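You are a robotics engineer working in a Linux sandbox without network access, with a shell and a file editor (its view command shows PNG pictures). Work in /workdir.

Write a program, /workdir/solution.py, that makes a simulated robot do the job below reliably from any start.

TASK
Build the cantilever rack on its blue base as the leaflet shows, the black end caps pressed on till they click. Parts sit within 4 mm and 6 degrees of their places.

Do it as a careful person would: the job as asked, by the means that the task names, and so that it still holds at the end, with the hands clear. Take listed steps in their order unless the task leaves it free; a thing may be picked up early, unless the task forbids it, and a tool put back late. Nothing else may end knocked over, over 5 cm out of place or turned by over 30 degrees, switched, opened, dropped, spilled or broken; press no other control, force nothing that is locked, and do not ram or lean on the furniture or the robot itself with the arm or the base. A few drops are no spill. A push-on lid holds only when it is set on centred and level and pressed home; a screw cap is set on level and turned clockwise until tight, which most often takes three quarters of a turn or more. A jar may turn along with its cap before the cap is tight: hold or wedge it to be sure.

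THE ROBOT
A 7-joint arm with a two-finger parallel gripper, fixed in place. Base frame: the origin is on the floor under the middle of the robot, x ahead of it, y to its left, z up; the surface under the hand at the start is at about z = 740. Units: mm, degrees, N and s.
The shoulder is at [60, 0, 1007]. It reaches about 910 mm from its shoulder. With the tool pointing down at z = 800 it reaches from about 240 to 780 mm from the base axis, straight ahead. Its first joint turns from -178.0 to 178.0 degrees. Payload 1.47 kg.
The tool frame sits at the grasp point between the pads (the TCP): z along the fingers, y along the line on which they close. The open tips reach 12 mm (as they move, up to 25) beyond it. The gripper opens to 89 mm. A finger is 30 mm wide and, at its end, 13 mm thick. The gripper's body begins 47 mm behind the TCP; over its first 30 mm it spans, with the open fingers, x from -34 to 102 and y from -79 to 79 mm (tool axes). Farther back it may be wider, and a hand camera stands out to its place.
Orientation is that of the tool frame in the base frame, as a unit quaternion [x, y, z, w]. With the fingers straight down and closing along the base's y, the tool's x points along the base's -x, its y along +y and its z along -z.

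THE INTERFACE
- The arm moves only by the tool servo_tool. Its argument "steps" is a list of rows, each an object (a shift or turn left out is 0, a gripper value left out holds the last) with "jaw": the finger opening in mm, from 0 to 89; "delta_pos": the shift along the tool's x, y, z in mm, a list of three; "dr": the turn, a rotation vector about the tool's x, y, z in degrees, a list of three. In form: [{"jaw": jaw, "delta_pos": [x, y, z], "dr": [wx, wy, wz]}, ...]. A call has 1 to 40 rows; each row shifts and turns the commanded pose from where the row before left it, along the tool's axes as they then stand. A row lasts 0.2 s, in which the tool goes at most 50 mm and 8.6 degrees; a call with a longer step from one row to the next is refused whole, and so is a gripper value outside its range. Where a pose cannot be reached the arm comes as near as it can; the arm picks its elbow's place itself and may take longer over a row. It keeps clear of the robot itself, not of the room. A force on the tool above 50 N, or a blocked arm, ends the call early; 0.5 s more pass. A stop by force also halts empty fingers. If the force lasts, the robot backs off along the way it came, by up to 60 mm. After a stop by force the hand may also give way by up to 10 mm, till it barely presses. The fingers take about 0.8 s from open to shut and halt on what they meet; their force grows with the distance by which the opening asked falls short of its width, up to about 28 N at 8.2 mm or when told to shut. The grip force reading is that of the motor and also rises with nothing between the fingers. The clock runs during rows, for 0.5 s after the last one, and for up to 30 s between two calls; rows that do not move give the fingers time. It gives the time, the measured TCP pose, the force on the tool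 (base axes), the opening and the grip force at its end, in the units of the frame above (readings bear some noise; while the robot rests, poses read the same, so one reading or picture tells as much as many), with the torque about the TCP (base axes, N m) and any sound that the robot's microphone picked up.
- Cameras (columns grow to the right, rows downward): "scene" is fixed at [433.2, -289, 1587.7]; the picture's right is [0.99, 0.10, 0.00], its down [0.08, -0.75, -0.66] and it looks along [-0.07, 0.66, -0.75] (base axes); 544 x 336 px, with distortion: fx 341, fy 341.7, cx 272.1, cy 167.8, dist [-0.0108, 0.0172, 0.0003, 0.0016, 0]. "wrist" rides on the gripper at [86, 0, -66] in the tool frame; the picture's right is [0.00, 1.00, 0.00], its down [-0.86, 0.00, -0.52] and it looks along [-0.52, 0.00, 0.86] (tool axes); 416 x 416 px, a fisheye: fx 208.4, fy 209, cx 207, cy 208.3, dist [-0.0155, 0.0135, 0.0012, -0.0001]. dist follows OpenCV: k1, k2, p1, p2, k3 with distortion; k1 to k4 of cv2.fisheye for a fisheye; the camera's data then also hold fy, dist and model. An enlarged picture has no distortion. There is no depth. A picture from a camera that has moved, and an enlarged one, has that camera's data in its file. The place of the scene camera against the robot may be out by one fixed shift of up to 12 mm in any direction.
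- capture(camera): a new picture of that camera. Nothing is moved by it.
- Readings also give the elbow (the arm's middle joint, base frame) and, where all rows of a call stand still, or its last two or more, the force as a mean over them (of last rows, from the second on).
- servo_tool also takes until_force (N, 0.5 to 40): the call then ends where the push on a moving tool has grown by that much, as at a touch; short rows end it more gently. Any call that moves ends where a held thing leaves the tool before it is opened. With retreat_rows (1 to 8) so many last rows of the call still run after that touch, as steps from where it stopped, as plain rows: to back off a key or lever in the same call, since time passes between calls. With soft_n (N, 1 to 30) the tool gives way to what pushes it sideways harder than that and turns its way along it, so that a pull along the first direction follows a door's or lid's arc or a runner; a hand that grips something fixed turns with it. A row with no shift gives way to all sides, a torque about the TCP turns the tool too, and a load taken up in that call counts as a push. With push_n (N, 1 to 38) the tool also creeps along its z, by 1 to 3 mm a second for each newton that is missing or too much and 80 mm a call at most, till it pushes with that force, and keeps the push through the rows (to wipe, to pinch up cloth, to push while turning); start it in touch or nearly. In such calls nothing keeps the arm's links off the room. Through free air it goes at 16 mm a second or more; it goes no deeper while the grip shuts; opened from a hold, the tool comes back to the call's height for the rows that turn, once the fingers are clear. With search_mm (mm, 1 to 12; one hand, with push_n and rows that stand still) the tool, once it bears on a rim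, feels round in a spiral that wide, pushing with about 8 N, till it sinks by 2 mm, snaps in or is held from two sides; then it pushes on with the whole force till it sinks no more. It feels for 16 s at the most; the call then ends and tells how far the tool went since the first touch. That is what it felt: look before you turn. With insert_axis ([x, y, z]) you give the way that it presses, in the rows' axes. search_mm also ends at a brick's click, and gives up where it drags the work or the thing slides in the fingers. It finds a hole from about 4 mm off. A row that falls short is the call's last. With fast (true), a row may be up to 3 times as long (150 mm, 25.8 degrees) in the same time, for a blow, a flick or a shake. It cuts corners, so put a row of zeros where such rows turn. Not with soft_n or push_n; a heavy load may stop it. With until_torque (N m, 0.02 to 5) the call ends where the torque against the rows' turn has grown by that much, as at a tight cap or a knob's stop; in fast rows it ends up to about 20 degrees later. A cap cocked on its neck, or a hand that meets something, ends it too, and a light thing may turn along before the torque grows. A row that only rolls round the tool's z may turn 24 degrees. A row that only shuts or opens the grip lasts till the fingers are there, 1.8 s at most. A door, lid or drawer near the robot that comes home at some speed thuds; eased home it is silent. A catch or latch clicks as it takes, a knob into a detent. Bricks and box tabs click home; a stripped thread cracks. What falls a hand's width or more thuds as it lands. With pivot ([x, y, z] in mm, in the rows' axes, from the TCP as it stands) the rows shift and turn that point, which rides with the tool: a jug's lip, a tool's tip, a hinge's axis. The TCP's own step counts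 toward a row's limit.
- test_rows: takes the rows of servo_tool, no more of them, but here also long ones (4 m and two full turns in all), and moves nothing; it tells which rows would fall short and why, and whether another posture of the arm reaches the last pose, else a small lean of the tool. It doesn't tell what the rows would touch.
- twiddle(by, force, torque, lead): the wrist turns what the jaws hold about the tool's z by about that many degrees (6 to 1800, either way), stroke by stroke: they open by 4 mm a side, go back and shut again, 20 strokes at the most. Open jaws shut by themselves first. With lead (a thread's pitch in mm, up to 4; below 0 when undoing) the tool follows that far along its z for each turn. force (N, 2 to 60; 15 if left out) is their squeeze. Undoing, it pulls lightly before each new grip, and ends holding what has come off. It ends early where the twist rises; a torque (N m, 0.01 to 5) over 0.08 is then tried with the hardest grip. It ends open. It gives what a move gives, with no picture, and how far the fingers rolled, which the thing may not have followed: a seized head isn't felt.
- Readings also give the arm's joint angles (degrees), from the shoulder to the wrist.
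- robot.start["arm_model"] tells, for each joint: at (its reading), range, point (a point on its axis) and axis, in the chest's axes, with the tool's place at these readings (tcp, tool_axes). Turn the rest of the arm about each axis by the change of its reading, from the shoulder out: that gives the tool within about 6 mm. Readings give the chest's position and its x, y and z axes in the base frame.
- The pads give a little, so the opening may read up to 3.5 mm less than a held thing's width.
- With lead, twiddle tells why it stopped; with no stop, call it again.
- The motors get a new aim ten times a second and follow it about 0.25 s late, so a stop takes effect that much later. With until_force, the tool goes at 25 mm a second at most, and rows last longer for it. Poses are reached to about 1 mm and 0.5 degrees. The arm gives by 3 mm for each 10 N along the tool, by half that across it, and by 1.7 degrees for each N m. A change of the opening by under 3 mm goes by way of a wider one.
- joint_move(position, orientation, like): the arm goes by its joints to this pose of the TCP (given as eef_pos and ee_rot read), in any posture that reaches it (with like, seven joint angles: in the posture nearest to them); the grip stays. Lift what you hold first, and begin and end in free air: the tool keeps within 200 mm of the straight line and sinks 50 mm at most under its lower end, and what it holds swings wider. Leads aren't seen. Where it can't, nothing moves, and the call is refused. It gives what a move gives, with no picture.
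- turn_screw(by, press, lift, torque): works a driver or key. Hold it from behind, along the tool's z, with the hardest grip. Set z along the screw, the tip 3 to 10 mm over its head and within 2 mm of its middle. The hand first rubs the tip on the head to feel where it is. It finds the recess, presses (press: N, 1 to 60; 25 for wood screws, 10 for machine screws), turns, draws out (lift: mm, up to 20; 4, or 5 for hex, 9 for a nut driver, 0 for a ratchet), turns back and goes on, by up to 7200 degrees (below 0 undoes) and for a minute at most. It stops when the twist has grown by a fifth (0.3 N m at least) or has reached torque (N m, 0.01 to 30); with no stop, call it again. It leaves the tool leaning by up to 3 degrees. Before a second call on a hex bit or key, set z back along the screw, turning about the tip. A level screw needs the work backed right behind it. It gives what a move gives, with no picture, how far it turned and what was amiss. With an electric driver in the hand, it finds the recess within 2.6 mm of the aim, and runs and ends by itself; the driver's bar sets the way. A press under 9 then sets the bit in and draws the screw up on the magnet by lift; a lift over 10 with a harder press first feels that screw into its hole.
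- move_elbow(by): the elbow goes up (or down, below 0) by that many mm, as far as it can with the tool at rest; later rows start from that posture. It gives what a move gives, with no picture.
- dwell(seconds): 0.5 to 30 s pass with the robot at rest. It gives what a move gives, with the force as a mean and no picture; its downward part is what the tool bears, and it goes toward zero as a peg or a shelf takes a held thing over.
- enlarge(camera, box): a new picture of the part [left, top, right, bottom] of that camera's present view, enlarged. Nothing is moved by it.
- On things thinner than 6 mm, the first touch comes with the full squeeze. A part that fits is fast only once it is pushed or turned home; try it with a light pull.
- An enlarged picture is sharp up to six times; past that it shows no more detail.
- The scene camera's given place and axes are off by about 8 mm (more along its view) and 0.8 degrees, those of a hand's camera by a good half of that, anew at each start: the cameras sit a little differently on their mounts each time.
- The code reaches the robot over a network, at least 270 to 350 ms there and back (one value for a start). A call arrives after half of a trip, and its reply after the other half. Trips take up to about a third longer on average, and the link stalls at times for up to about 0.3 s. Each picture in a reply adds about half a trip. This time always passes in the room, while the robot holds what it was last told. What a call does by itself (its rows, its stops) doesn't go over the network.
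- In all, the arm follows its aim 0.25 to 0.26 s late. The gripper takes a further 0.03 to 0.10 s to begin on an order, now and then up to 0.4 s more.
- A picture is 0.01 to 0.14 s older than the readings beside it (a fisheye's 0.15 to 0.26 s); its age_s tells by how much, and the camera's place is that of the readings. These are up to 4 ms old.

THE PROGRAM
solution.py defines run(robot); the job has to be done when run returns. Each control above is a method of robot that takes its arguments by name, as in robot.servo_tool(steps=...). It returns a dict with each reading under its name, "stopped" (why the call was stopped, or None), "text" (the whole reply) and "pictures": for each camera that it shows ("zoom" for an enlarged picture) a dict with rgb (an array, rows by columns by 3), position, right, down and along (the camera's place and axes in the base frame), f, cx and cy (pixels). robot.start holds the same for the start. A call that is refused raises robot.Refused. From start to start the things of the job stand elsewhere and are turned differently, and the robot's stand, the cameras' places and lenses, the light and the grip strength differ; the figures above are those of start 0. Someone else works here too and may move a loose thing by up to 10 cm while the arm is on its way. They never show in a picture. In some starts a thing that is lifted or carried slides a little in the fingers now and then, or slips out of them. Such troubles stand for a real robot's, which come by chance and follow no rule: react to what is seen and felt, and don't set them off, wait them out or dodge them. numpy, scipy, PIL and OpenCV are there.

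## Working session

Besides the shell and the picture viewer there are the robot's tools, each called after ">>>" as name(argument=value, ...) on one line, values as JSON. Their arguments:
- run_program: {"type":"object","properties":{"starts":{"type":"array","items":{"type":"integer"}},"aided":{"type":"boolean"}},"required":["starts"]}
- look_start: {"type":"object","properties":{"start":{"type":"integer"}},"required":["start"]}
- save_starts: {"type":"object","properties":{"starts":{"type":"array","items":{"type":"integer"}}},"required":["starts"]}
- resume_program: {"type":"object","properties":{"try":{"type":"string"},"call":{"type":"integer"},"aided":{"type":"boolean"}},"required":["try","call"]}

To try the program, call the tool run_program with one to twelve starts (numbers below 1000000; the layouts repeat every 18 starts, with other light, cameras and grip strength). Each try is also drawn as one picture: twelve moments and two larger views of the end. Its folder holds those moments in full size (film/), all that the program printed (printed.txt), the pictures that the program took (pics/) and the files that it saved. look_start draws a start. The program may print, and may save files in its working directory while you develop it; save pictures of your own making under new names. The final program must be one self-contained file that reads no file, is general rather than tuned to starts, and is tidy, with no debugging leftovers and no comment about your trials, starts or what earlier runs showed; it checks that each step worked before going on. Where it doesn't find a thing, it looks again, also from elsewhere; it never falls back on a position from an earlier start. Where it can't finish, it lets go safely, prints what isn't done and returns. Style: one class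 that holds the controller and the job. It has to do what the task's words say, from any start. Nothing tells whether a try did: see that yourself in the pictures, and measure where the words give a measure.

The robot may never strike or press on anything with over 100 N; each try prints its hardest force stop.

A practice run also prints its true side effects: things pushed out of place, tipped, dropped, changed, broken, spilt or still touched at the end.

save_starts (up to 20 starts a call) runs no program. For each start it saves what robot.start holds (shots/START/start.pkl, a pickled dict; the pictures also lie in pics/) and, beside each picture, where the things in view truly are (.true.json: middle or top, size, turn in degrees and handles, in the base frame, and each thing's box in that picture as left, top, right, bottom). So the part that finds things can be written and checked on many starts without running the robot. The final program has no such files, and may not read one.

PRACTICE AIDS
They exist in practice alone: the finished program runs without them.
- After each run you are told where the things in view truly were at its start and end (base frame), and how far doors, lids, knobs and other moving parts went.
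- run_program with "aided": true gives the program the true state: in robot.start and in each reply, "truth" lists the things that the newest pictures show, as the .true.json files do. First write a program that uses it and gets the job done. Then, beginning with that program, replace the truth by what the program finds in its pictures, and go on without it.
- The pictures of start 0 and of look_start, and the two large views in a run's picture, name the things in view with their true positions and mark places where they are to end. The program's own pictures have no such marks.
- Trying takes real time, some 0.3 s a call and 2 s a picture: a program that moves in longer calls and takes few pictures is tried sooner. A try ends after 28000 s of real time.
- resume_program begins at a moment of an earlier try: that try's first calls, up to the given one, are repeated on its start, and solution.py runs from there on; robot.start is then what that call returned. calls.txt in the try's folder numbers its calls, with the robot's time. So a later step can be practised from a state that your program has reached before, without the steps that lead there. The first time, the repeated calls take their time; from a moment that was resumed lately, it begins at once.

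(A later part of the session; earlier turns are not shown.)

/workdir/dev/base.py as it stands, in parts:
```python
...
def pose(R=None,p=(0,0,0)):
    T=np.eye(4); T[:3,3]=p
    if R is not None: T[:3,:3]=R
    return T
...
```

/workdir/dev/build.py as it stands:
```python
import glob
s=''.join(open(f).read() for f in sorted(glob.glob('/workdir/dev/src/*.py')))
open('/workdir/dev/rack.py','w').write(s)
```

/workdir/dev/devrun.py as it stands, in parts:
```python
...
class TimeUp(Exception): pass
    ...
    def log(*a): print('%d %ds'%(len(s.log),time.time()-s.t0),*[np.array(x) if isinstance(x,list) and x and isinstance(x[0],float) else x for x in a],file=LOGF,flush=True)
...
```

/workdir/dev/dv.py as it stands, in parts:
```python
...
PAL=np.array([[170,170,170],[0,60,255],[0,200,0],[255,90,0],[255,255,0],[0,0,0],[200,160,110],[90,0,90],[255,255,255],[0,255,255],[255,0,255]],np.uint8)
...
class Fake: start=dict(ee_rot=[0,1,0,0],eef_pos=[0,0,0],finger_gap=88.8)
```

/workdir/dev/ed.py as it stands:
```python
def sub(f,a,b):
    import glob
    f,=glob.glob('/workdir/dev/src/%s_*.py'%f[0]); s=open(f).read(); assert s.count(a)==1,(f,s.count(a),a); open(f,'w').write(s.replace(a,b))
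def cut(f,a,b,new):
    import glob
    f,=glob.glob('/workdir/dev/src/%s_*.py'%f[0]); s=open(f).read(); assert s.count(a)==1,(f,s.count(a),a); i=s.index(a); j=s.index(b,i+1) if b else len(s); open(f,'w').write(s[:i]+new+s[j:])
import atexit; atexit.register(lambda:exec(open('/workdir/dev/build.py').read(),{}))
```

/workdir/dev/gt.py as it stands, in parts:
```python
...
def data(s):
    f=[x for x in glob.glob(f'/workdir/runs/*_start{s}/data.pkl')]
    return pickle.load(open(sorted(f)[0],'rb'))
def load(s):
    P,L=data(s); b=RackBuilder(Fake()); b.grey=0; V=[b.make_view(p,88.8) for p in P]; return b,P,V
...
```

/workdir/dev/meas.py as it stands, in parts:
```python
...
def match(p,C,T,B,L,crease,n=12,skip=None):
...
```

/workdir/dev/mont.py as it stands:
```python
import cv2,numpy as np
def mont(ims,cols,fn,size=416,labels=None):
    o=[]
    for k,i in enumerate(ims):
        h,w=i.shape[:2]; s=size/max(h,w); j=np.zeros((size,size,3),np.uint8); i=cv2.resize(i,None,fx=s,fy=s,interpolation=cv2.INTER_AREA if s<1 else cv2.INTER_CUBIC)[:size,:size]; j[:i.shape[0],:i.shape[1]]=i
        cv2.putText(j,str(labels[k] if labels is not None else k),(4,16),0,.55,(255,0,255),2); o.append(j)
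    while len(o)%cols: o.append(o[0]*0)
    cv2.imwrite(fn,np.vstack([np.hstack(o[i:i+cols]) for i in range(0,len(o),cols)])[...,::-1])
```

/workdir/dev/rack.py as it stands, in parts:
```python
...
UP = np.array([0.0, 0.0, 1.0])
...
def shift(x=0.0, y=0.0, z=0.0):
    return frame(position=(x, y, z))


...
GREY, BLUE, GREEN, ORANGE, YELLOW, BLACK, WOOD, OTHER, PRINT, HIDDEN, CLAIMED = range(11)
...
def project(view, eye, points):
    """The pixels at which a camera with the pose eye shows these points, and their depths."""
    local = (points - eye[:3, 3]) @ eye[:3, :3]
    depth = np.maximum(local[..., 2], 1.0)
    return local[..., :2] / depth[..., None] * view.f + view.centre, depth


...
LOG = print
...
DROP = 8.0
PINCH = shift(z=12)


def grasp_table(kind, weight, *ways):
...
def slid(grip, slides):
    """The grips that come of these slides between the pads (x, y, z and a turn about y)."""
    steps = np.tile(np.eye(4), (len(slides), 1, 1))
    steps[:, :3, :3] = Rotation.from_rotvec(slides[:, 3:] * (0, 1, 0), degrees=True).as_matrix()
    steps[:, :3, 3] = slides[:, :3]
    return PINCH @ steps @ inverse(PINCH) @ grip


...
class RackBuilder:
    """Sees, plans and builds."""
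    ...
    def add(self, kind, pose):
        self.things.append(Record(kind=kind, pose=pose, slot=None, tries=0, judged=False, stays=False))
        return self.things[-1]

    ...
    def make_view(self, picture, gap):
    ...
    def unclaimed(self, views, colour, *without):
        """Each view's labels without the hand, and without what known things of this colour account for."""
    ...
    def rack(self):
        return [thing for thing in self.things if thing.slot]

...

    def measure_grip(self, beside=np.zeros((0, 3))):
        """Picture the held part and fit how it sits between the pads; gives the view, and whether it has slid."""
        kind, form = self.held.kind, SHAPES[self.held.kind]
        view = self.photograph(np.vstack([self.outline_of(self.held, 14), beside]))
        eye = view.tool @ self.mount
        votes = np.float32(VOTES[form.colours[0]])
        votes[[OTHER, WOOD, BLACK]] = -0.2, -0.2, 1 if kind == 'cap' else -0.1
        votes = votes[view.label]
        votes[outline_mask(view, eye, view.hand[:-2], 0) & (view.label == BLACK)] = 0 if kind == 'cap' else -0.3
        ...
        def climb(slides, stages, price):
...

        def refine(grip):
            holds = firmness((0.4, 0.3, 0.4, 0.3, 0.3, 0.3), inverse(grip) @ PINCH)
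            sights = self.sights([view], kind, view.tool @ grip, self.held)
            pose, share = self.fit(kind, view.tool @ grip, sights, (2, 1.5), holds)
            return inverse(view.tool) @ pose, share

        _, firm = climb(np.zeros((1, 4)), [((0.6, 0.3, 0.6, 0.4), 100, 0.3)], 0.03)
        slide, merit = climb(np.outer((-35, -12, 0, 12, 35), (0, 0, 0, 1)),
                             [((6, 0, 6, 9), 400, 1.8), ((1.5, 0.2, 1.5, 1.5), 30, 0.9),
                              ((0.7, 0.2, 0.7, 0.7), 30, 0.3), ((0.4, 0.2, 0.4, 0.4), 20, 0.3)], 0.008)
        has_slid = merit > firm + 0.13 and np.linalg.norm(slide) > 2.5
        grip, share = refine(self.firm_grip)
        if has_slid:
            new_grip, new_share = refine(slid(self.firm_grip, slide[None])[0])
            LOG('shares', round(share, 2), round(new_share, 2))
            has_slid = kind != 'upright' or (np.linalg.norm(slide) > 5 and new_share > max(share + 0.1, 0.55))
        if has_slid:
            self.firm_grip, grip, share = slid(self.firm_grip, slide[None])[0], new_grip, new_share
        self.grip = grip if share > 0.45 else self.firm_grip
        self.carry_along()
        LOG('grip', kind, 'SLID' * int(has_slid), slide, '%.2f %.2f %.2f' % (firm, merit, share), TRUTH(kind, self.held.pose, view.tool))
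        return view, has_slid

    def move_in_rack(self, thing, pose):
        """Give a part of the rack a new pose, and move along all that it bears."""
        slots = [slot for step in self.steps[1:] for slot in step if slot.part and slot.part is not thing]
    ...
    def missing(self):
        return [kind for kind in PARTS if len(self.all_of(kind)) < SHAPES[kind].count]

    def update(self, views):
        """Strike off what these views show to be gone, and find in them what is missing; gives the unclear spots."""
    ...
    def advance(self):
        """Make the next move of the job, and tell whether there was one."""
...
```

```bash
cd /workdir/dev; cat show.py; cat > lr.sh <<'E'
#!/bin/bash
# lr.sh run from to [width]
awk -v a=$2 -v b=$3 '$1>=a && $1<=b' /workdir/runs/$1*/log.txt | sed 's/  */ /g; s/\[ /[/g; s/ \]/]/g; s/\. / /g; s/\.\]/]/g' | cut -c1-${4:-170}
E
chmod +x lr.sh; ./lr.sh 021_start150 118 172; ./lr.sh 021_start150 585 660; sed -n '121,142p' ../runs/021_start150/calls.txt | cut -c1-150
```

```text
from t6 import *
def show(items,fn='/tmp/m.png',cols=3,size=520):
    ims=[];lab=[]
    for r,calls in items:
        P,L=pickle.load(open(glob.glob(f'/workdir/runs/*{r}/data.pkl')[-1],'rb')); b=RackBuilder(Fake())
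        for c in calls:
            p=min(P,key=lambda p:abs(p['call']-c)); q=p if 'things' in p else P[-2]; b.greys=[q['grey']]; v=b.make_view(p,p['gap']); b.mount=q['mount']; setworld(b,q)
            ims.append(overlay(b,v,p['rgb'],1.5)); lab.append('%s %d'%(r,p['call']))
    mont(ims,min(cols,len(ims)),fn,size,lab)
if __name__=='__main__':
    show([(a.split(':')[0],list(map(int,a.split(':')[1].split(',')))) for a in sys.argv[1:]])
118 169s down [0 0.4 0.8 -0.1 -0.2 0] [-1.3 -0.4 -0.6]
120 171s errand pin [627.4 612 748.7]
120 173s plan pin 2.2 [627 612 749] [-25 23 33] [0.7 -0.6 -0.3] [44 64 0 62 48 29 77] 
128 181s confirm pin [0.7 0.5 0.2 0.5 0.8 0] 0.54 [0.9 0.9] T[0.3 -0.6 1.1] tilt 90/90
141 192s search [655.6 621.4 770] ['pin']
141 193s plan upright 3.0 [540 163 860] [0 6 19] [-0 -0.7 -0.7] [34 10 0 128 -64 50 -58] 
149 198s confirm upright [-0.4 0.2 0.5 0 -0.1 0.2] 0.79 [1 0.9] T[0 -0.1 0.3] tilt 0/0
151 200s trim 1 [0.1 0.1 0.7] [0.1 -0.1 -0.2]
152 201s took [-0.5 0.1 -0.4 0.1 -0.1 -0.2] 25.3 27.8
156 206s grip upright [-0.5 -0.4 0.4 0.1] 0.55 0.58 0.69 T[0.1 0.3 -0.2] tilt 0/0 G[9 -0 17]
156 206s plan upright 0.6 [303 371 882] [0 6 18] [-0 -0.7 -0.7] [54 39 -0 76 5 110 6] 
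160 211s grip upright [0.6 -0.3 -0.1 -0.6] 0.53 0.55 0.52 T[-0.7 0.1 -0.6] tilt 0/0 G[10 -0 18]
160 211s bearer base [-0 -0.3 0 0 -0 -0.1] 0.0 T[-30.4 -3.8 0.3] tilt 0/0
170 223s inspect [19.4 23.5 -0.1 -0 0 -0.1] 0.5 True T[-0 0.8 0.3] tilt 0/0
170 223s plan down 8.8 [600 -6 860] [0 6 19] [-0 -0.7 -0.7] [16 29 0 100 -45 74 -51] 
589 730s confirm pin [-0.5 -16.1 -0.8 -175.9 18 -7.5] 0.2 [0.8 0.5] T[-2.1 -3.2 11] tilt 172/90
599 738s search [467.1 316.5 770] ['pin']
599 738s errand pin [461.5 306.5 748.9]
599 740s plan pin 0.8 [462 307 749] [-26 25 -15] [0.8 -0.5 0.3] [28 48 -0 80 17 82 -29] 
608 750s confirm pin [1.5 0.4 -0.1 0.4 0.2 0] 0.67 [0.9 1] T[0.9 0.4 0.3] tilt 90/90
621 763s search [439.5 324.8 770] ['pin']
621 763s errand pin [451.6 311.5 748.9]
621 765s plan pin 0.1 [452 312 749] [-26 25 -8] [0.8 -0.2 0.5] [38 54 0 69 -4 93 9] 
629 772s confirm pin [1.3 0.6 -0.2 -0.7 0.7 0] 0.86 [0.9 0.9] T[0.2 0.4 0.6] tilt 90/90
642 786s search [436.7 337.4 770] ['pin']
642 786s errand pin [446.1 315.1 748.5]
642 788s plan pin 0.4 [446 315 748] [-28 27 -3] [0.8 -0.5 0.4] [34 56 -0 65 7 97 -7] 
650 795s confirm pin [1.3 0.2 -0.1 -0.7 -2.3 -0] 0.7 [0.7 0.9] T[0.4 0.2 0.1] tilt 89/90
121 208.5 s servo_tool
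122 210.6 s joint_move
123 212.5 s joint_move
124 213.8 s dwell
125 214.2 s enlarge
126 218.2 s joint_move
127 219.5 s dwell
128 219.8 s enlarge
129 224.0 s servo_tool
130 226.3 s servo_tool
131 228.5 s servo_tool
132 231.3 s joint_move
133 232.6 s dwell
134 232.9 s enlarge
135 234.9 s joint_move
136 236.2 s dwell
137 236.6 s enlarge
138 238.8 s joint_move
139 241.0 s joint_move
140 242.3 s dwell
141 242.7 s enlarge
142 245.3 s servo_tool
```

```bash
cd /workdir/dev; export OMP_NUM_THREADS=1 OPENBLAS_NUM_THREADS=1; cat > cl.py <<'E'
import sys,pickle,glob,numpy as np
np.set_printoptions(suppress=True,precision=1,linewidth=200)
P,L=pickle.load(open(glob.glob(f'/workdir/runs/{sys.argv[1]}*/data.pkl')[-1],'rb'))
for a in sys.argv[2:]:
    a,b=map(int,a.split('-'))
    for k in range(a,b+1):
        l=L[k-1]
        if l['call'] in('dwell','enlarge'): continue
        print(k,l['call'],len(l['args'].get('steps',[])),np.array(l.get('eef_pos',[])),np.array(l.get('force',[])),l.get('finger_gap'),str(l.get('stopped'))[:50],l.get('heard',''))
E
python3 cl.py 021_start150 126-131 606-611 627-632; python3 show.py 021_start150:128,134,137,608,614,617
```

```text
126 joint_move 0 [593.  547.  837.4] [ 0.4 -0.1 -0.5] 0.2 None 
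129 servo_tool 3 [599.  583.5 773.7] [ 0.1 -0.1 -0.8] 0.2 None 
130 servo_tool 7 [626.8 593.7 773.8] [-0.1  0.1 -0.2] 0.2 None 
131 servo_tool 7 [623.6 592.5 834.4] [ 0.1 -0.9  0.9] 0.2 None 
606 joint_move 0 [522.8 304.  840.2] [-0.1  0.1 -0.8] 0.0 None 
609 servo_tool 3 [492.  306.2 774.5] [0.2 0.2 0.7] 0.0 None 
610 servo_tool 8 [468.1 323.9 774.5] [ 0.8 -0.5  3.9] 0.0 None 
611 servo_tool 7 [470.3 321.6 831.9] [ 0.1 -0.3 -0.2] 0.0 None 
627 joint_move 0 [502.6 331.9 837.6] [ 0.1 -0.6 -0.3] 0.0 None 
630 servo_tool 3 [478.3 308.5 773.6] [ 0.2 -0.1 -0.1] 0.0 None 
631 servo_tool 7 [462.4 334.  772.2] [-1.  -1.4  0.6] 0.0 None 
632 servo_tool 6 [464.1 331.  832.3] [0.7 0.7 0.3] 0.0 None 
```

View /tmp/m.png

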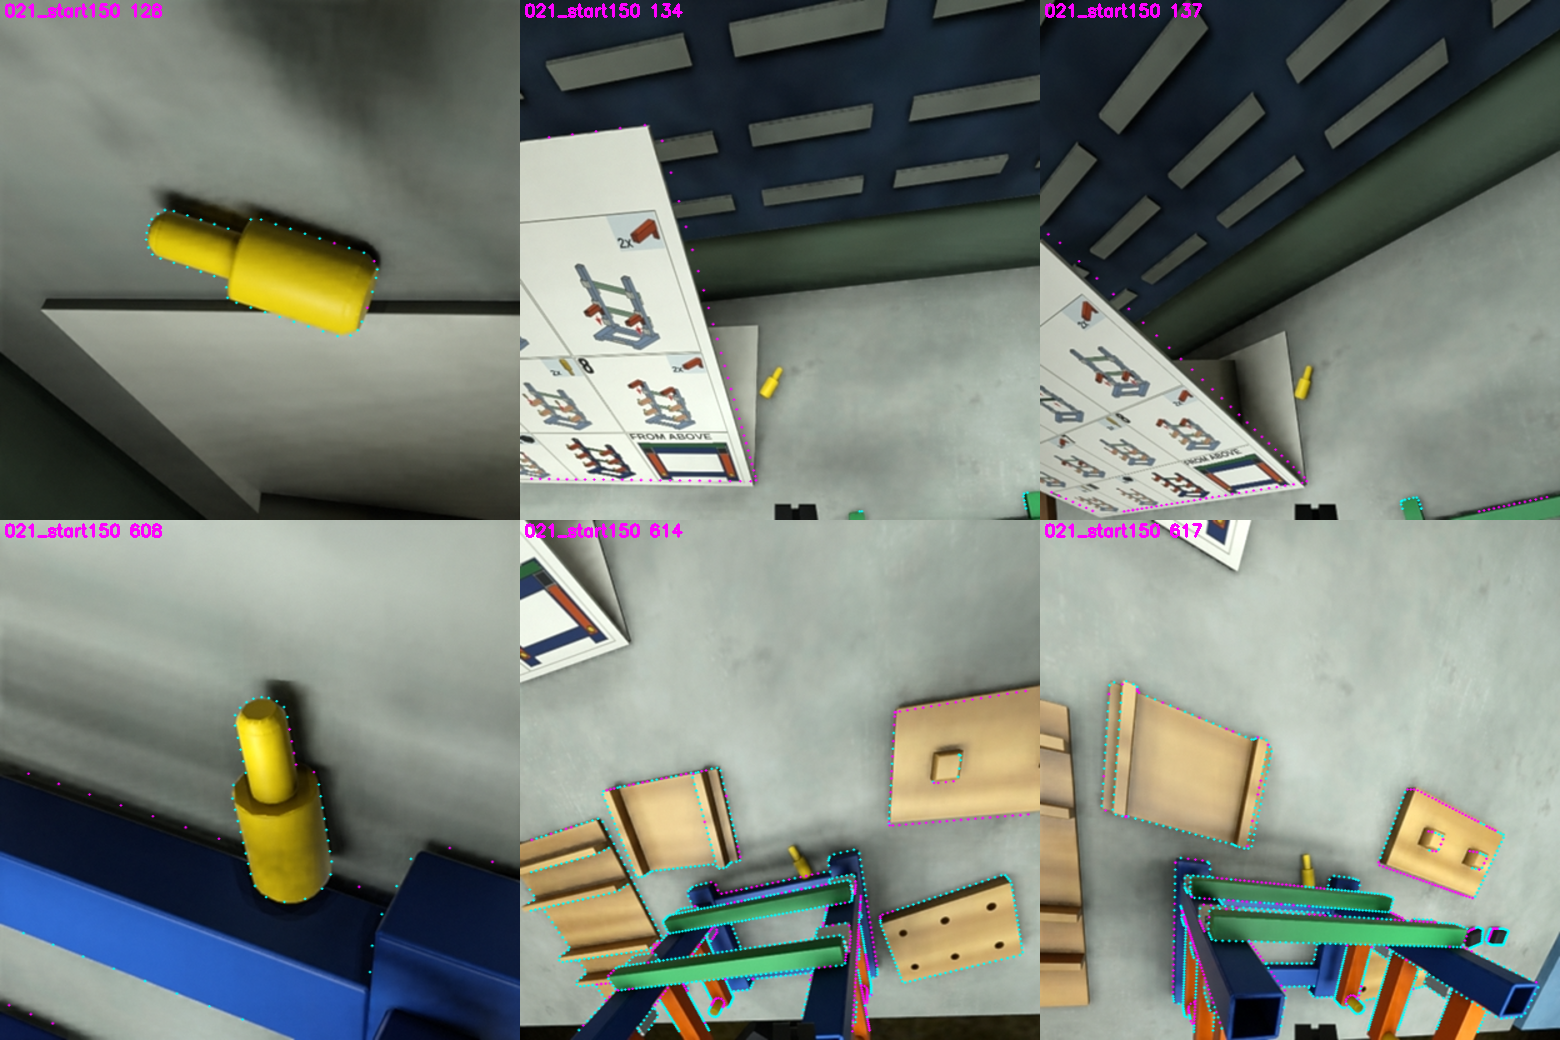

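```bash
cd /workdir/dev; export OMP_NUM_THREADS=1 OPENBLAS_NUM_THREADS=1; cat > rp.py <<'E'
from dv import *
import os
class Run:
    def __init__(s,name):
        s.dir=glob.glob(f'/workdir/runs/{name}*')[-1]; s.P,s.L=pickle.load(open(s.dir+'/data.pkl','rb'))
    def at(s,call):
        f=[x for x in sorted(glob.glob(s.dir+'/snap/*.pkl')) if int(x[-8:-4])<=call][-1]
        b=RackBuilder(Fake()); b.__dict__.update(pickle.load(open(f,'rb'))); return b
    def views(s,b,a,c): return [b.make_view(p,p['gap']) for p in s.P if a<=p['call']<=c]
    def rgb(s,call): return min(s.P,key=lambda p:abs(p['call']-call))['rgb']
    def truth(s,call): return next(l['truth'] for l in s.L[call-1::-1] if l.get('truth'))
def dbg(): rack.DEBUG=print
E
cat > t20.py <<'E'
from rp import *
r=Run('021_start150'); b=r.at(131); V=r.views(b,132,141); dbg(); print(len(V),b.missing(),b.update(V),b.missing())
I=[]
for v in V:
    eye=v.tool@b.mount; c=project(v,eye,np.array([[627,612,747.]]))[0][0].astype(int); lab=b.unclaimed([v],YELLOW)[v]; print(c,v.f)
    I.append(cv2.resize(PAL[lab][max(c[1]-40,0):c[1]+40,c[0]-40:c[0]+40],(320,320),interpolation=0))
cv2.imwrite('/tmp/m.png',np.hstack(I)[...,::-1])
E
python3 t20.py
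```

```text
3 ['pin'] [('pin', array([618., 612., 746.])), ('pin', array([642., 618., 746.])), ('pin', array([462., 654., 996.])), ('pin', array([ 642.,  438., 1016.])), ('pin', array([432., 648., 956.])), ('pin', array([444., 684., 956.]))] ['pin']
[201 306] 276.4
[211 306] 276.4
[185 299] 275.3
```

View /tmp/m.png

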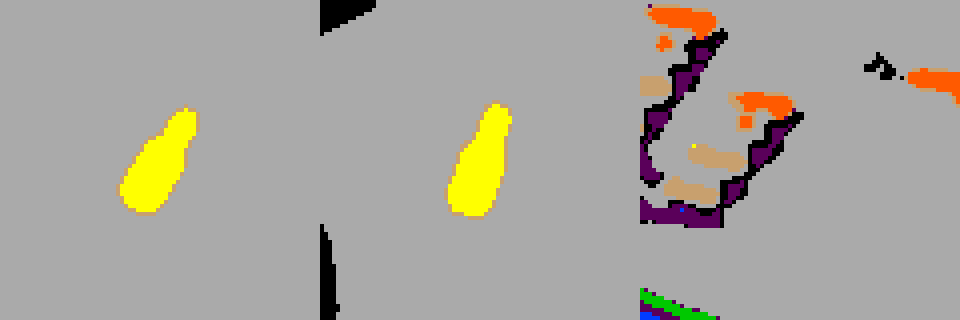

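```bash
cd /workdir/dev; export OMP_NUM_THREADS=1 OPENBLAS_NUM_THREADS=1; cat > tr.py <<'E'
# tr.py run kind x y [radius]: truth trace near a spot
import sys,pickle,glob,numpy as np
P,L=pickle.load(open(glob.glob(f'/workdir/runs/{sys.argv[1]}*/data.pkl')[-1],'rb'))
for a in sys.argv[2:]:
    k,x,y,r=a.split(','); last=None; lc=0
    for n,l in enumerate(L,1):
        c=[(tuple(np.round(t['centre']).astype(int).tolist()),round(t['tilt'])) for t in l.get('truth') or [] if t['name'].endswith(k) and np.hypot(t['centre'][0]-float(x),t['centre'][1]-float(y))<float(r)]
        if c and c!=last: print(k,'%d..%d'%(lc,n),c)
        if c: last=c; lc=n
E
python3 tr.py 021_start150 pin,467,317,35 base,337,273,100 | head -20; ./lr.sh 021_start150 170 260 120 | grep -E "plan|took|down"
```

```text
pin 0..1 [((467, 317, 759), 5)]
pin 103..104 [((467, 317, 759), 4)]
pin 152..153 [((467, 317, 759), 5)]
pin 212..213 [((461, 306, 747), 90)]
pin 609..610 [((452, 312, 747), 84)]
pin 610..611 [((452, 311, 747), 90)]
pin 630..631 [((446, 316, 747), 84)]
pin 631..632 [((446, 315, 747), 90)]
pin 763..764 [((439, 319, 747), 84)]
pin 764..765 [((440, 318, 747), 90)]
base 0..1 [((337, 273, 771), 0)]
base 103..104 [((367, 277, 771), 0)]
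170 223s plan down 8.8 [600 -6 860] [0 6 19] [-0 -0.7 -0.7] [16 29 0 100 -45 74 -51] 
176 232s down [0.2 0.2 0.8 0.1 0.2 0.3] [0.3 -0.5 -3.1]
178 233s plan upright 4.9 [600 -6 860] [0 17 45] [-0 -0.5 -0.9] [12 22 0 102 -32 68 -62] 
190 244s took [-0.1 -0.5 -0.4 -0 -0.1 0.1] 24.9 28.0
194 251s plan upright 0.2 [467 255 882] [-0 17 45] [0 -0.5 -0.9] [36 32 0 78 -6 98 -11] 
203 264s plan upright 6.4 [427 393 780] [0 17 45] [-0 -0.5 -0.9] [69 44 0 90 -45 79 141] 
212 272s took [0.4 -0 -0.3 -0.1 -0.3 -0.1] 24.8 27.8
216 278s plan upright 1.2 [333 375 882] [-0 16 45] [0 -0.5 -0.9] [52 29 -0 83 2 98 4] 
228 297s plan tie 6.5 [425 477 763] [36 0 34] [0 0 -1] [49 36 -0 95 0 49 93] 
238 307s took [-0.2 -0.2 -0.2 0.1 -0 0.1] 15.0 27.6
242 313s plan tie 3.9 [414 330 817] [36 -0 34] [0 -0 -1] [39 12 0 122 -0 46 81] 
251 326s plan tie 15.7 [637 371 747] [0 21 13] [-0 -1 0] [32 54 -0 69 0 56 73] 
```

```bash
cd /workdir/dev; export OMP_NUM_THREADS=1 OPENBLAS_NUM_THREADS=1; ./lr.sh 021_start149 517 590 140; ./lr.sh 021_start149 655 712 150; python3 show.py 021_start149:537,541,547,685,689,700
```

```text
517 648s shares 0.64 0.82
517 648s grip arm SLID [-2 -0.7 1.1 1.7] 0.33 0.50 0.82 T[-1.7 -1.2 0.2] tilt 90/90 G[4 -13 25]
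517 648s plan arm 2.9 [323 277 877] [24 8 14] [-1 -0.2 -0] [1 18 0 147 79 93 106] 
522 655s grip arm [0.2 0.3 0.3 -0.8] 0.40 0.46 0.73 T[-1.3 0.2 0.1] tilt 0/0 G[4 -14 25]
522 655s bearer upright [-0.1 0.2 -0.1 -0.1 -0 -0.1] 0.4 T[0.5 -0.5 -0.3] tilt 0/0
535 669s inspect [-1.2 0.1 0 -0 0 0.2] 0.62 True T[0.1 1.9 0] tilt 0/0
535 669s seated upright [-0.1 0.3 0.4 -0 0.1 0.2] 0.6 [0.7 0.8 0.9] T[0.2 0.3 0.4] tilt 0/0
535 669s seated pin [-0.7 0.7 0.4 -0.3 -0.3 -0] 0.52 [0.7 0.8 0.6] T[-0.2 0.4 0.9] tilt 0/1
535 669s seated pin [-0.1 -0.6 0.1 0.3 -0 -0] 0.26 [0.4 0 0] T[1.4 -1.1 -1.7] tilt 1/1
547 681s examine pin [0 0 0 -0 -0 -0] 0.0 False T[2 -1.2 -1.8] tilt 1/1
547 681s seated arm [-1.2 0.2 0.1 0.1 -0.5 -0.5] 0.87 [0.9 0.9 0.8] T[-0.4 1.5 1.3] tilt 0/1
547 681s seated arm [-1.8 0.7 2.7 -1.5 -0.3 -0.9] 0.41 [0.9 0.7 1] T[0.9 1.2 -2.4] tilt 2/1
547 681s seated tie [-0.7 0 0 -0.2 -0.5 0.1] 0.86 [0.9 0.9 0.9] T[0.3 1.3 0.6] tilt 0/0
547 681s seated tie [-0.6 -0 0 -0.2 -0.1 -0.3] 0.82 [0.9 0.8 0.9] T[0.1 -0.5 0.7] tilt 0/0
547 681s seated upright [-0.5 0.4 0 -0 -0.1 0] 0.73 [0.9 0.3 0.7] T[0.5 0.7 -0] tilt 0/0
551 686s grip arm [-0.1 -0 -0.3 0.3] 0.55 0.56 0.75 T[-1.2 -0.6 -0.8] tilt 90/90 G[4 -13 26]
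553 689s down [0.2 0 0.3 -0 0.1 0.1] [-0.5 -0.5 0.8]
564 698s search [286 277.8 770] []
564 698s errand pin [284 279.8 829.6]
564 699s plan pin 28.9 [284 280 830] [0 0 24] [0 0 -1] [53 -10 -0 148 -3 43 -78] 
573 705s confirm pin [1.3 0.8 0.4 3.4 -1.3 -0] 0.84 [0.9 0.6] T[0.7 -0.5 1] tilt 6/1
575 708s trim 1 [-0.2 -0.3 -0.3] [0.1 0 -0.3]
576 709s took [-0.1 -0.3 0.4 0.1 0 -0.3] 14.1 26.3
580 713s grip pin [1.3 -0.6 -0.3 2] 0.34 0.62 0.35 T[-0.3 1 -1.1] tilt 6/1 G[0 -1 26]
583 717s shares 0.4 0.41
583 717s grip pin SLID [-0.2 -0.7 0.7 2.5] 0.47 0.65 0.41 T[-0.1 -0.6 -0.8] tilt 3/5 G[0 -0 26]
586 720s grip pin [0 0 0 0] 0.63 0.63 0.39 T[-0.1 -1.2 0] tilt 0/2 G[0 1 25]
588 723s down [-1.1 0.2 0.8 0.3 0.2 -0.3] [-0.7 -1.2 0.1]
590 725s plan pin 3.4 [187 463 759] [0 0 24] [0 0 -1] [75 19 0 126 0 35 30] 
658 810s grip arm [-1.8 -0.6 0.7 0.6] 0.66 0.88 0.77 T[-0.5 -0.5 -0.1] tilt 90/90 G[-12 -13 20]
658 810s plan down 8.5 [-156 426 789] [-23 -5 14] [0.7 0.7 -0] [74 71 60 69 -28 104 44] 
663 816s shares 0.74 0.76
663 816s grip arm SLID [-1 -0.5 1.4 -2.3] 0.51 0.78 0.76 T[-0.4 -0.8 0.2] tilt 90/90 G[-13 -13 21]
663 817s plan down 8.1 [-156 426 789] [-24 -6 14] [0.7 0.7 -0] [73 69 60 72 -29 102 44] 
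666 820s grip arm [-0.2 -0.2 0.1 0] 0.81 0.83 0.73 T[-0.8 -0.3 0.2] tilt 90/90 G[-12 -13 21]
668 823s down [-0.4 -0.6 -1.3 0.1 -0.3 -0.1] [0 -0.1 0.4]
670 824s plan arm 2.4 [-157 427 789] [0 -5 19] [-0 0.7 -0.7] [81 19 20 134 69 40 -136] 
678 831s confirm arm [-2.7 0.4 0.4 -0.2 -0.2 0.3] 0.92 [0.9 1] T[0.3 0.2 -0.4] tilt 90/90
680 833s trim 1 [-0.5 -0.6 -0.2] [-0 -0.1 -0]
681 834s took [0.2 -0.6 0.5 -0 -0.1 -0] 20.0 26.0
685 839s shares 0.0 0.23
685 839s grip arm SLID [-7 -0.5 6.3 -0.3] 0.03 0.39 0.23 T[14.6 -0.4 -12.8] tilt 90/95 G[-12 -0 37]
685 839s plan arm 0.7 [324 457 877] [-0 -15 19] [-0 0.7 -0.7] [75 11 0 124 -61 51 -61] 
689 846s grip arm [-0.4 0.6 1.4 1.2] 0.52 0.63 0.17 T[13.8 -0.3 -12.5] tilt 1/5 G[-11 -0 36]
689 846s bearer upright [-0.4 1.4 -0.2 -0.6 -0.3 0.1] 0.81 T[0.4 -0.5 0.2] tilt 0/0
693 853s trim 3 [1 -2 -1] [0.7 0.1 -0]
694 857s in [-3.3 -9.5 -9.9 0.2 0.3 0.3] [-10.7 -0.9 -2] stopped in row 12: 
698 861s seated arm [-0.4 -0.5 -1.1 1 -0.6 1.1] 0.4 [0.8] T[-6.1 -2.7 7.5] tilt 1/36
698 861s plan pin 2.6 [460 416 759] [-2 0 28] [0.3 0 -1] [42 39 -0 92 15 58 47] 
706 867s confirm pin [-0.4 -0.1 0.3 -0.4 0.2 0] 0.71 [0.5 0.9] T[-0.4 1.7 0.3] tilt 0/0
```

View /tmp/m.png

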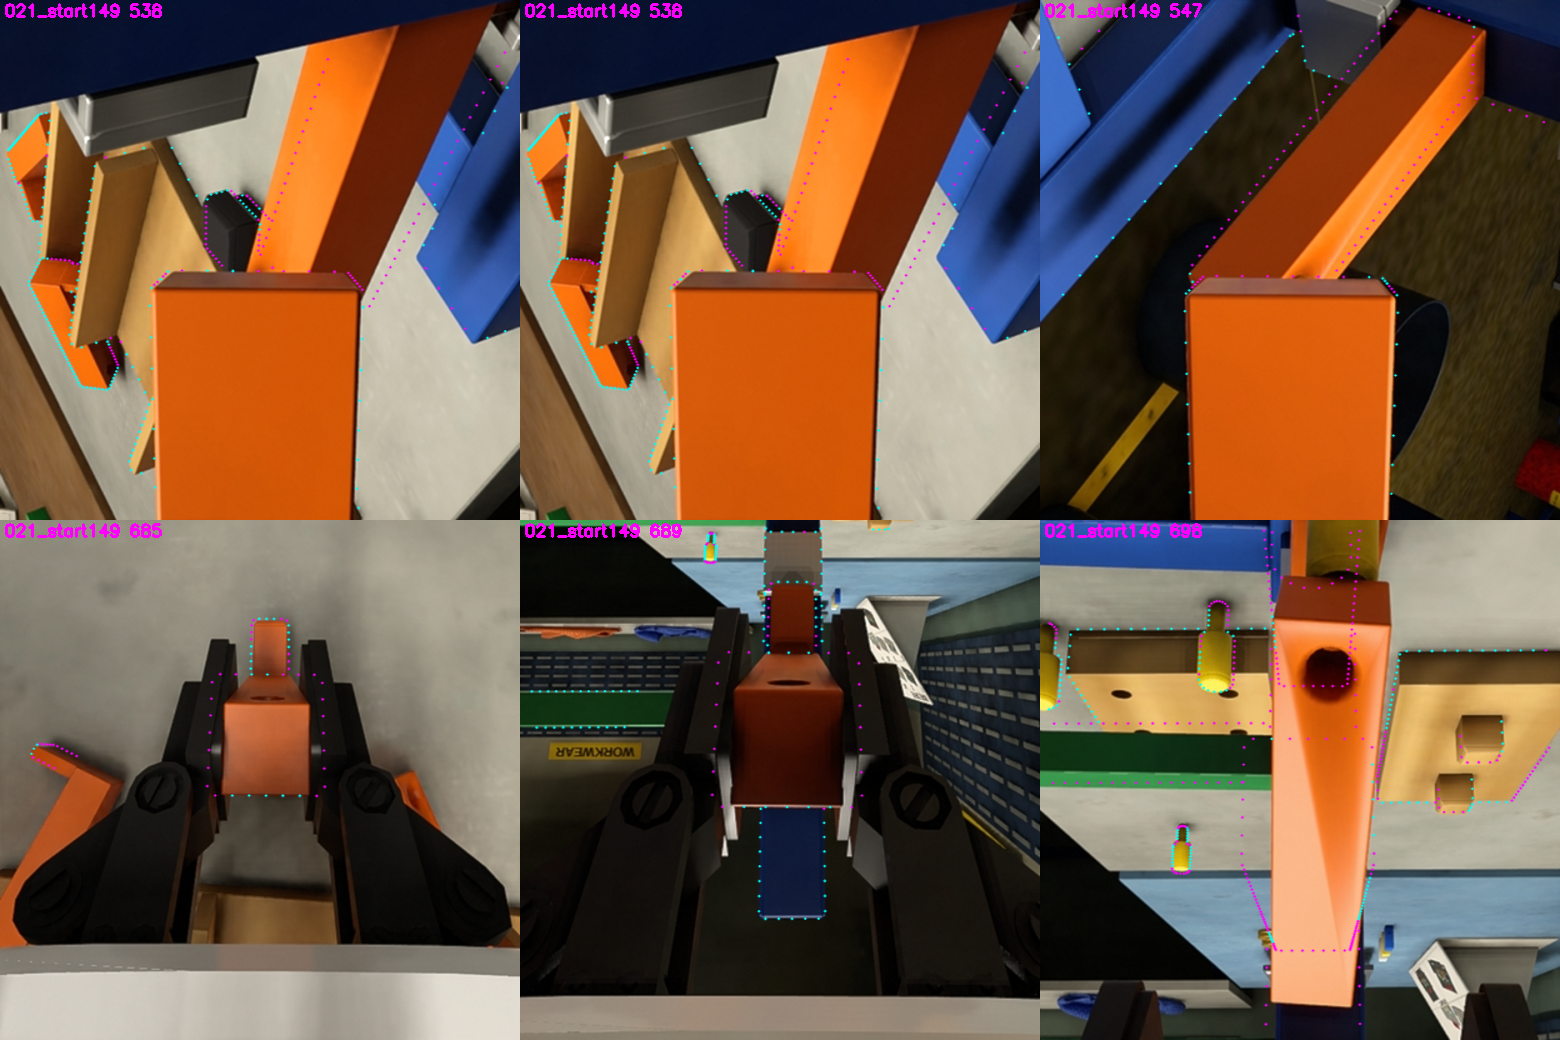

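```bash
cd /workdir/dev; export OMP_NUM_THREADS=1 OPENBLAS_NUM_THREADS=1; ./lr.sh 021_start149 434 512 130 | grep -vE "trim|took|confirm|shares"; python3 tr.py 021_start149 arm,323,280,20 | head; cat > st.py <<'E'
import re,glob,sys,numpy as np
np.set_printoptions(suppress=True,precision=2,linewidth=200)
num=lambda s:np.array(re.findall(r'-?\d+\.?\d*',s),float)
G={};S={};F={}
for f in sorted(sum((glob.glob(f'/workdir/runs/{p}*/log.txt') for p in sys.argv[1:]),[])):
    r=f.split('/')[-2]; kind=None
    for l in open(f):
        m=re.match(r'(\d+) \d+s grip (\w+) +(SLID)? *\[(.*?)\] (\S+) (\S+) (\S+) T\[(.*?)\] tilt (\d+)/(\d+)',l)
        if m: kind=m[2]; G.setdefault(m[2],[]).append((r,int(m[1]),float(m[5]),float(m[6]),float(m[7]),np.linalg.norm(num(m[8])),abs(int(m[9])-int(m[10]))))
        m=re.match(r'(\d+) \d+s seated (\w+) \[(.*?)\] (\S+) \[(.*?)\] T\[(.*?)\] tilt (\d+)/(\d+)',l)
        if m: S.setdefault((m[2],min(len(num(m[5])),2)),[]).append((r,int(m[1]),float(m[4]),np.linalg.norm(num(m[3])[:3]),np.linalg.norm(num(m[6])),int(m[8])))
        m=re.match(r'(\d+) \d+s in \[(.*?)\]',l)
        if m: F.setdefault(kind,[]).append(num(m[2]))
for k,v in G.items():
    a=np.array([x[2:] for x in v]); ok=a[:,3]<3.5
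    print('grip',k,len(a),'good merit',np.percentile(a[ok,1],[2,10,50]),'share',np.percentile(a[ok,2],[2,10,50]),'bad',[(x[0][-3:],x[1],x[3],x[4],round(float(x[5]))) for x in v if x[5]>=3.5][:14])
for k,v in sorted(S.items()):
    a=np.array([x[2:] for x in v]); ok=(a[:,2]<3.5)&(a[:,3]<6)
    print('seated',k,len(a),'share',np.percentile(a[ok,0],[2,10,25,50]),'off',np.percentile(a[ok,1],[50,90,98]),'bad',[(x[0][-3:],x[1],x[2],round(float(x[4]))) for x,o in zip(v,ok) if not o][:5])
for k,v in F.items():
    a=np.array(v); a=a[a[:,2]<4.5]; print('feed',k,len(a),'lateral',np.percentile(np.hypot(a[:,0],a[:,1]),[50,90,100]),'z',np.percentile(a[:,2],[0,5,50,95,100]))
E
python3 st.py 020 021
```

```text
438 554s grip arm SLID [-3.4 -0.7 -1.9 0.5] 0.32 0.84 0.75 T[-2.1 -1.2 0.4] tilt 15/15 G[-25 1 36]
438 554s plan arm 0.6 [323 278 799] [-1 -28 37] [0 0 -1] [50 -7 0 149 -0 38 -129] 
442 565s grip arm [-0 0 0.7 -0.7] 0.94 0.97 0.82 T[-1.2 -0.3 0.1] tilt 0/0 G[-26 -0 37]
442 565s bearer upright [0.9 -0.1 -0.1 0.1 0.3 0.1] 0.74 T[0.3 -0.6 -0.2] tilt 0/0
446 572s in [-0.4 0.8 4.2 0.2 0.2 -0.1] [1.6 -0.1 0.1] stopped in row 9: 
450 575s seated arm [-0.5 0.3 0.3 -0.2 -0.2 -0.2] 0.84 [1] T[0.5 -0.1 -5.8] tilt 0/1
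450 576s plan pin 2.1 [186 426 759] [0 0 24] [0 0 -1] [74 14 0 134 0 32 135] 
464 590s grip pin [-0.4 -0.4 1 -0.9] 0.55 0.60 0.55 T[-1.1 -0.8 -1] tilt 0/0 G[1 0 26]
464 590s plan pin 0.2 [285 457 825] [-0 -0 25] [0 -0 -1] [64 15 0 118 -0 46 4] 
468 595s grip pin [-1 -0.6 1.3 -0.3] 0.58 0.64 0.41 T[0.6 0.1 -0.8] tilt 1/1 G[-1 -0 25]
468 595s bearer arm [-0.2 -0.1 -0.3 0.3 -0 -0.2] 0.86 T[-0.7 0.5 -0.1] tilt 1/1
470 599s in [0.7 0.4 -1.2 0.1 -0.1 0.3] [0 -0.8 2.7] stopped in row 8: 
474 602s seated pin [-0.9 -0.4 -0.3 0.1 -0.6 -0] 0.52 [0.7] T[-1.3 0.6 0.2] tilt 1/1
474 602s plan pin 2.5 [691 293 759] [0 0 24] [0 0 -1] [25 58 -0 59 -0 62 132] 
489 616s grip pin [-0.9 -0.7 0.4 -0.3] 0.40 0.49 0.46 T[-0.6 -1.2 -1.3] tilt 0/0 G[0 1 26]
489 616s plan pin 0.7 [284 278 825] [-0 0 24] [-0 0 -1] [51 -11 0 150 1 40 -114] 
494 623s grip pin [-2.7 -0.5 1.9 1.5] 0.37 0.45 0.39 T[-0.1 1 -0.7] tilt 1/1 G[0 -1 25]
494 623s bearer arm [-0.1 1.2 1.4 -1.2 0.3 -0.4] 0.84 T[1.4 -0.5 -4.7] tilt 1/1
497 626s in [-1.3 0.8 14.7 -0.1 0.3 0.1] [-2.3 0.2 1.1] stopped in row 3: 
498 630s felt [-3 1.1 0 0.1 -1.3 0.1] [0.1 -1 4.9] stopped in row 3: it sank and bears again, or is held from two sides; 
502 634s seated pin [-0.7 0 -0.1 0.3 -0.4 0] 0.64 [0.9] T[2 -0.5 -1.9] tilt 1/1
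502 634s plan arm 5.8 [-139 384 748] [22 10 13] [-1 -0.3 0] [74 28 40 124 -10 46 -135] 
arm 0..443 [((322, 278, 828), 0)]
arm 443..444 [((321, 277, 828), 0)]
arm 444..445 [((322, 278, 828), 0)]
arm 445..446 [((323, 278, 804), 2)]
arm 446..447 [((323, 278, 805), 1)]
arm 496..497 [((323, 278, 804), 2)]
arm 497..498 [((323, 278, 802), 3)]
arm 498..499 [((323, 278, 804), 1)]
arm 575..576 [((324, 278, 804), 1)]
arm 576..577 [((324, 278, 798), 1)]
grip upright 43 good merit [0.38 0.44 0.6 ] share [0.27 0.38 0.6 ] bad [('117', 139, 0.48, 0.47, 4), ('117', 143, 0.47, 0.44, 5), ('117', 152, 0.47, 0.41, 5), ('149', 307, 0.78, 0.14, 35), ('152', 292, 0.41, 0.37, 4)]
grip tie 22 good merit [0.51 0.67 0.75] share [0.39 0.43 0.77] bad []
grip arm 99 good merit [0.54 0.65 0.85] share [0.64 0.71 0.8 ] bad [('126', 465, 0.6, 0.67, 25), ('126', 470, 0.62, 0.63, 24), ('149', 685, 0.39, 0.23, 19), ('149', 689, 0.63, 0.17, 19), ('153', 447, 0.78, 0.75, 4)]
grip pin 158 good merit [0.41 0.46 0.55] share [0.03 0.15 0.37] bad [('149', 1086, 0.54, 0.07, 5)]
seated ('arm', 1) 34 share [0.8  0.85 0.88 0.92] off [0.8  1.33 1.77] bad [('149', 450, 0.84, 6), ('149', 698, 0.4, 10)]
seated ('arm', 2) 126 share [0.73 0.77 0.87 0.9 ] off [1.65 3.29 3.35] bad [('149', 762, 0.15, 10), ('149', 798, 0.14, 10), ('149', 871, 0.14, 11), ('149', 915, 0.15, 11), ('149', 985, 0.14, 11)]
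seated ('pin', 1) 32 share [0.43 0.48 0.53 0.61] off [0.55 1.1  1.41] bad [('136', 773, 0.52, 4)]
seated ('pin', 2) 103 share [0.   0.   0.44 0.52] off [1.05 1.52 1.84] bad [('149', 1662, 0.54, 4), ('149', 1942, 0.5, 4)]
seated ('tie', 1) 7 share [0.61 0.67 0.73 0.83] off [0.28 0.54 0.6 ] bad []
seated ('tie', 2) 51 share [0.83 0.86 0.89 0.9 ] off [1.19 2.42 2.44] bad []
seated ('upright', 1) 13 share [0.59 0.62 0.73 0.77] off [0.5  0.9  1.68] bad []
seated ('upright', 2) 60 share [0.47 0.54 0.56 0.67] off [1.32 1.88 2.01] bad []
feed upright 14 lateral [0.59 0.84 0.94] z [-0.7  -0.57  0.2   3.02  3.8 ]
feed tie 7 lateral [0.41 0.97 1.2 ] z [-1.   -0.91 -0.4   2.15  2.9 ]
feed arm 33 lateral [ 0.8   1.27 10.06] z [-9.9  -2.02 -0.5   0.24  4.2 ]
feed pin 56 lateral [0.71 1.35 1.84] z [-11.8  -11.45  -2.65   0.23   0.7 ]
```

```bash
cd /workdir/dev; export OMP_NUM_THREADS=1 OPENBLAS_NUM_THREADS=1; cat >> rp.py <<'E'
class Done(Exception): pass
class Replay:
    class Refused(Exception): pass
    def __init__(s,r,k,end): s.r=r; s.k=k; s.end=end; s.start=dict(pictures=dict(wrist=dict(f=208.4,cx=207,cy=208.3,rgb=np.zeros((416,416,3))))); s.truth=None
    def __getattr__(s,name):
        def f(**a):
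            if s.k>=s.end: raise Done('end')
            l=s.r.L[s.k]; s.k+=1
            if l['call']!=name: raise Done('diverged at %d: %s for %s'%(s.k,name,l['call']))
            if 'refused' in l: raise s.Refused(l['refused'])
            s.truth=l.get('truth') or s.truth
            return dict(l,pictures={'zoom':next((p for p in s.r.P if p['call']==s.k),None)})
        return f
def truthfn(get):
    def truth(kind,pose,tool=None):
        c=[x for x in get() or [] if x['name'].endswith(kind)]
        if not c: return ''
        p=pose[:3,3]+(31*UP if kind=='base' else 0); t=min(c,key=lambda x:np.linalg.norm(x['centre']-p))
        e=(p-t['centre'])@(np.eye(3) if tool is None else tool[:3,:3])
        return 'T%s tilt %.0f/%.0f'%(e.round(1),np.degrees(np.arccos(np.clip(pose[2,2],-1,1))),t['tilt'])
    return truth
def replay(r,call,end=None,cls=None):
    f=[x for x in sorted(glob.glob(r.dir+'/snap/*.pkl')) if int(x[-8:-4])<call][-1]
    b=(cls or RackBuilder)(Fake()); b.__dict__.update(pickle.load(open(f,'rb'))); R=b.robot=Replay(r,int(f[-8:-4]),end or call)
    rack.TRUTH=truthfn(lambda:R.truth); rack.LOG=lambda *a:print(R.k,*a)
    try:
        while True:
            try: b.advance()
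            except Stuck as e: print('STUCK',e)
    except Done as e: print(e)
    return b
E
cat > t21.py <<'E'
# collect the inputs of every measure_grip call from pictures' recorded state
from rp import *
import re
cases=[]
for name in ('021_start149','021_start150','021_start152','021_start153'):
    r=Run(name); n=0
    class B(RackBuilder):
        def photograph(s,*a,**k):
            v=super().photograph(*a,**k)
            if s.held and sys._getframe(1).f_code.co_name=='measure_grip':
                p=next(p for p in r.P if p['call']==s.robot.k)
                cases.append(dict(run=name,call=s.robot.k,kind=s.held.kind,firm=s.firm_grip,grip=s.grip,mount=s.mount,pic=p,greys=s.greys[-12:],things=[(t.kind,t.pose) for t in s.things if t is not s.held],truth=s.robot.truth))
            return v
    calls=[int(l.split()[0]) for l in open(r.dir+'/log.txt') if ' grip ' in l and ' pin ' not in l]
    for c in calls:
        if any(x['run']==name and x['call']==c for x in cases): continue
        so=sys.stdout; sys.stdout=open('/dev/null','w'); replay(r,c,c,B); sys.stdout=so
    got={x['call'] for x in cases if x['run']==name}; print(name,len(calls),len(got&set(calls)),flush=True)
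pickle.dump(list({(c['run'],c['call']):c for c in cases}.values()),open('/tmp/gcases.pkl','wb'))
E
time python3 t21.py; ./lr.sh 021_start149 295 330 130 | grep -vE "trim|took|seated"
```

```text
021_start149 31 31
021_start150 25 25
021_start152 40 40
021_start153 39 39
296 384s confirm upright [-0.7 -0.2 -0.3 0.1 0.1 -0.4] 0.67 [0.9 0.9] T[-0.5 0.8 -0.2] tilt 0/0
302 391s grip upright [-1.2 -0.6 0.8 0.3] 0.72 0.80 0.17 T[0.4 -0.1 -0.3] tilt 0/0 G[-91 0 61]
302 391s plan upright 1.1 [385 278 882] [-7 0 109] [0.9 0 -0.5] [59 33 0 80 -31 120 147] 
307 402s shares 0.14 0.5
307 402s grip upright [-5.4 -0.4 -0.2 21.1] 0.36 0.78 0.14 T[-18.5 -0.6 -29.7] tilt 0/21 G[-72 1 90]
307 402s bearer base [0 0.4 -0 -0 0 -0.5] 0.16 T[0.7 1.7 0] tilt 0/0
319 416s inspect [-0.7 -0.2 0.2 0 0 0.1] 0.65 True T[0 2.4 0.2] tilt 0/0
319 416s plan upright 2.1 [385 278 882] [-7 0 109] [0.9 0 -0.5] [59 33 0 80 -31 120 147] 
322 421s shares 0.16 0.64
322 421s grip upright SLID [-7.7 -0.6 3.8 20.7] 0.38 0.72 0.64 T[-1.4 -0.9 -0.8] tilt 20/21 G[-75 0 93]
322 421s plan upright 1.5 [385 278 882] [-1 -1 120] [0.6 0 -0.8] [54 16 0 93 -22 103 146] 
325 425s grip upright [0.3 0 -0.1 -0.5] 0.87 0.88 0.32 T[-0 -0.5 0.6] tilt 0/0 G[-75 -0 93]
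325 425s bearer base [0.9 -0.2 -0 -0 -0 -0] 0.48 T[0 0.8 -0] tilt 0/0
330 431s in [-0.8 -0 -0.5 -0.1 0.1 0] [-0.2 0.7 -3] stopped in row 14: 
real	2m39.499s
user	2m38.373s
sys	0m2.101s
```

```bash
cd /workdir/dev; export OMP_NUM_THREADS=1 OPENBLAS_NUM_THREADS=1; cat > /tmp/e.py <<'E'
import sys; sys.path.insert(0,'/workdir/dev')
from ed import *
cut('j',"        slide, merit = climb(np.outer","        if has_slid:\n            self.firm_grip, grip",'''        grip, share = refine(self.firm_grip)
        has_slid = False
        for spread in (6, 14):
            slide, merit = climb(np.outer((-35, -12, 0, 12, 35), (0, 0, 0, 1)),
                                 [((spread, 0, spread, 9), 70 * spread, 1.8), ((1.5, 0.2, 1.5, 1.5), 30, 0.9),
                                  ((0.7, 0.2, 0.7, 0.7), 30, 0.3), ((0.4, 0.2, 0.4, 0.4), 20, 0.3)], 0.05 / spread)
            if merit > firm + 0.13 and np.linalg.norm(slide) > 2.5:
                new_grip, new_share = refine(slid(self.firm_grip, slide[None])[0])
                LOG('shares', round(share, 2), round(new_share, 2))
                clearly = np.linalg.norm(slide) > 5 and new_share > max(share + 0.1, 0.4 if merit > firm + 0.3 else 0.55)
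                has_slid = clearly or (kind != 'upright' and spread == 6 and new_share >= SHOWN[kind])
            if has_slid or share >= SHOWN[kind]:
                break
''')
sub('j',"        self.grip = grip if share > 0.45 else self.firm_grip\n","        self.grip = grip if share > 0.45 else self.firm_grip\n        self.held.unsure = share < SHOWN[kind] and max(firm, merit * has_slid) < 0.6\n")
sub('e',"PINCH = shift(z=12)\n","PINCH = shift(z=12)\nSHOWN = {'upright': 0.25, 'tie': 0.3, 'arm': 0.5, 'pin': 0, 'cap': 0}    # least share of a held part's outline that fits\n")
sub('g',"judged=False, stays=False))","judged=False, stays=False, unsure=False))")
E
python3 /tmp/e.py; cat > t22.py <<'E'
from rp import *
C=pickle.load(open('/tmp/gcases.pkl','rb'))
def one(c):
    b=RackBuilder(Fake()); b.greys=list(c['greys']); b.mount=c['mount']
    for k,p in c['things']: b.add(k,p)
    v=b.make_view(c['pic'],c['pic']['gap']); b.tool=v.tool; b.held=b.add(c['kind'],v.tool@c['grip']); b.grip=c['grip']; b.firm_grip=c['firm']; b.photograph=lambda *a:v
    out=[]; rack.LOG=lambda *a:out.append(a); rack.TRUTH=truthfn(lambda:c['truth']); _,sl=b.measure_grip()
    t=min([x for x in c['truth'] if x['name'].endswith(c['kind'])] or [dict(centre=b.held.pose[:3,3])],key=lambda x:np.linalg.norm(x['centre']-b.held.pose[:3,3])); e=np.linalg.norm(t['centre']-b.held.pose[:3,3])
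    if (3.5<e<60) or b.held.unsure or (sl and np.linalg.norm(out[-1][3])>8): print(c['run'][-3:],c['call'],'UNSURE'*int(b.held.unsure),*out[-1][1:],flush=True)
from multiprocessing import Pool
with Pool(2) as p: p.map(one,C)
print(len(C))
E
time python3 t22.py
```

```text
149 275  upright SLID [2.59 0.07 7.87 0.76] 0.30 0.53 0.59 T[-0.4  0.4 -0.6] tilt 1/2
149 307  upright SLID [-5.89 -0.56  0.09 21.2 ] 0.33 0.79 0.52 T[-1.4 -1.  -0.6] tilt 21/21
149 685  arm SLID [-24.19   0.58  21.23   4.76] 0.08 0.45 0.91 T[-2.2 -0.5  1.2] tilt 95/95
149 322  upright SLID [-6.19 -0.42  2.6  20.73] 0.39 0.67 0.58 T[-0.1 -0.8 -2.3] tilt 20/21
149 689  arm SLID [-16.46  -0.3   13.46   4.84] 0.46 0.78 0.85 T[-1.8 -0.5  0.5] tilt 5/5
152 292  upright  [ 4.03 -0.42  1.19 -0.92] 0.13 0.41 0.37 T[-2.3 -0.4 -3.4] tilt 0/0
153 447  arm  [-3.96 -0.05  2.39 14.51] 0.70 0.79 0.75 T[-2.4  0.4 -2.7] tilt 16/20
135
real	0m23.282s
user	0m41.461s
sys	0m2.872s
```

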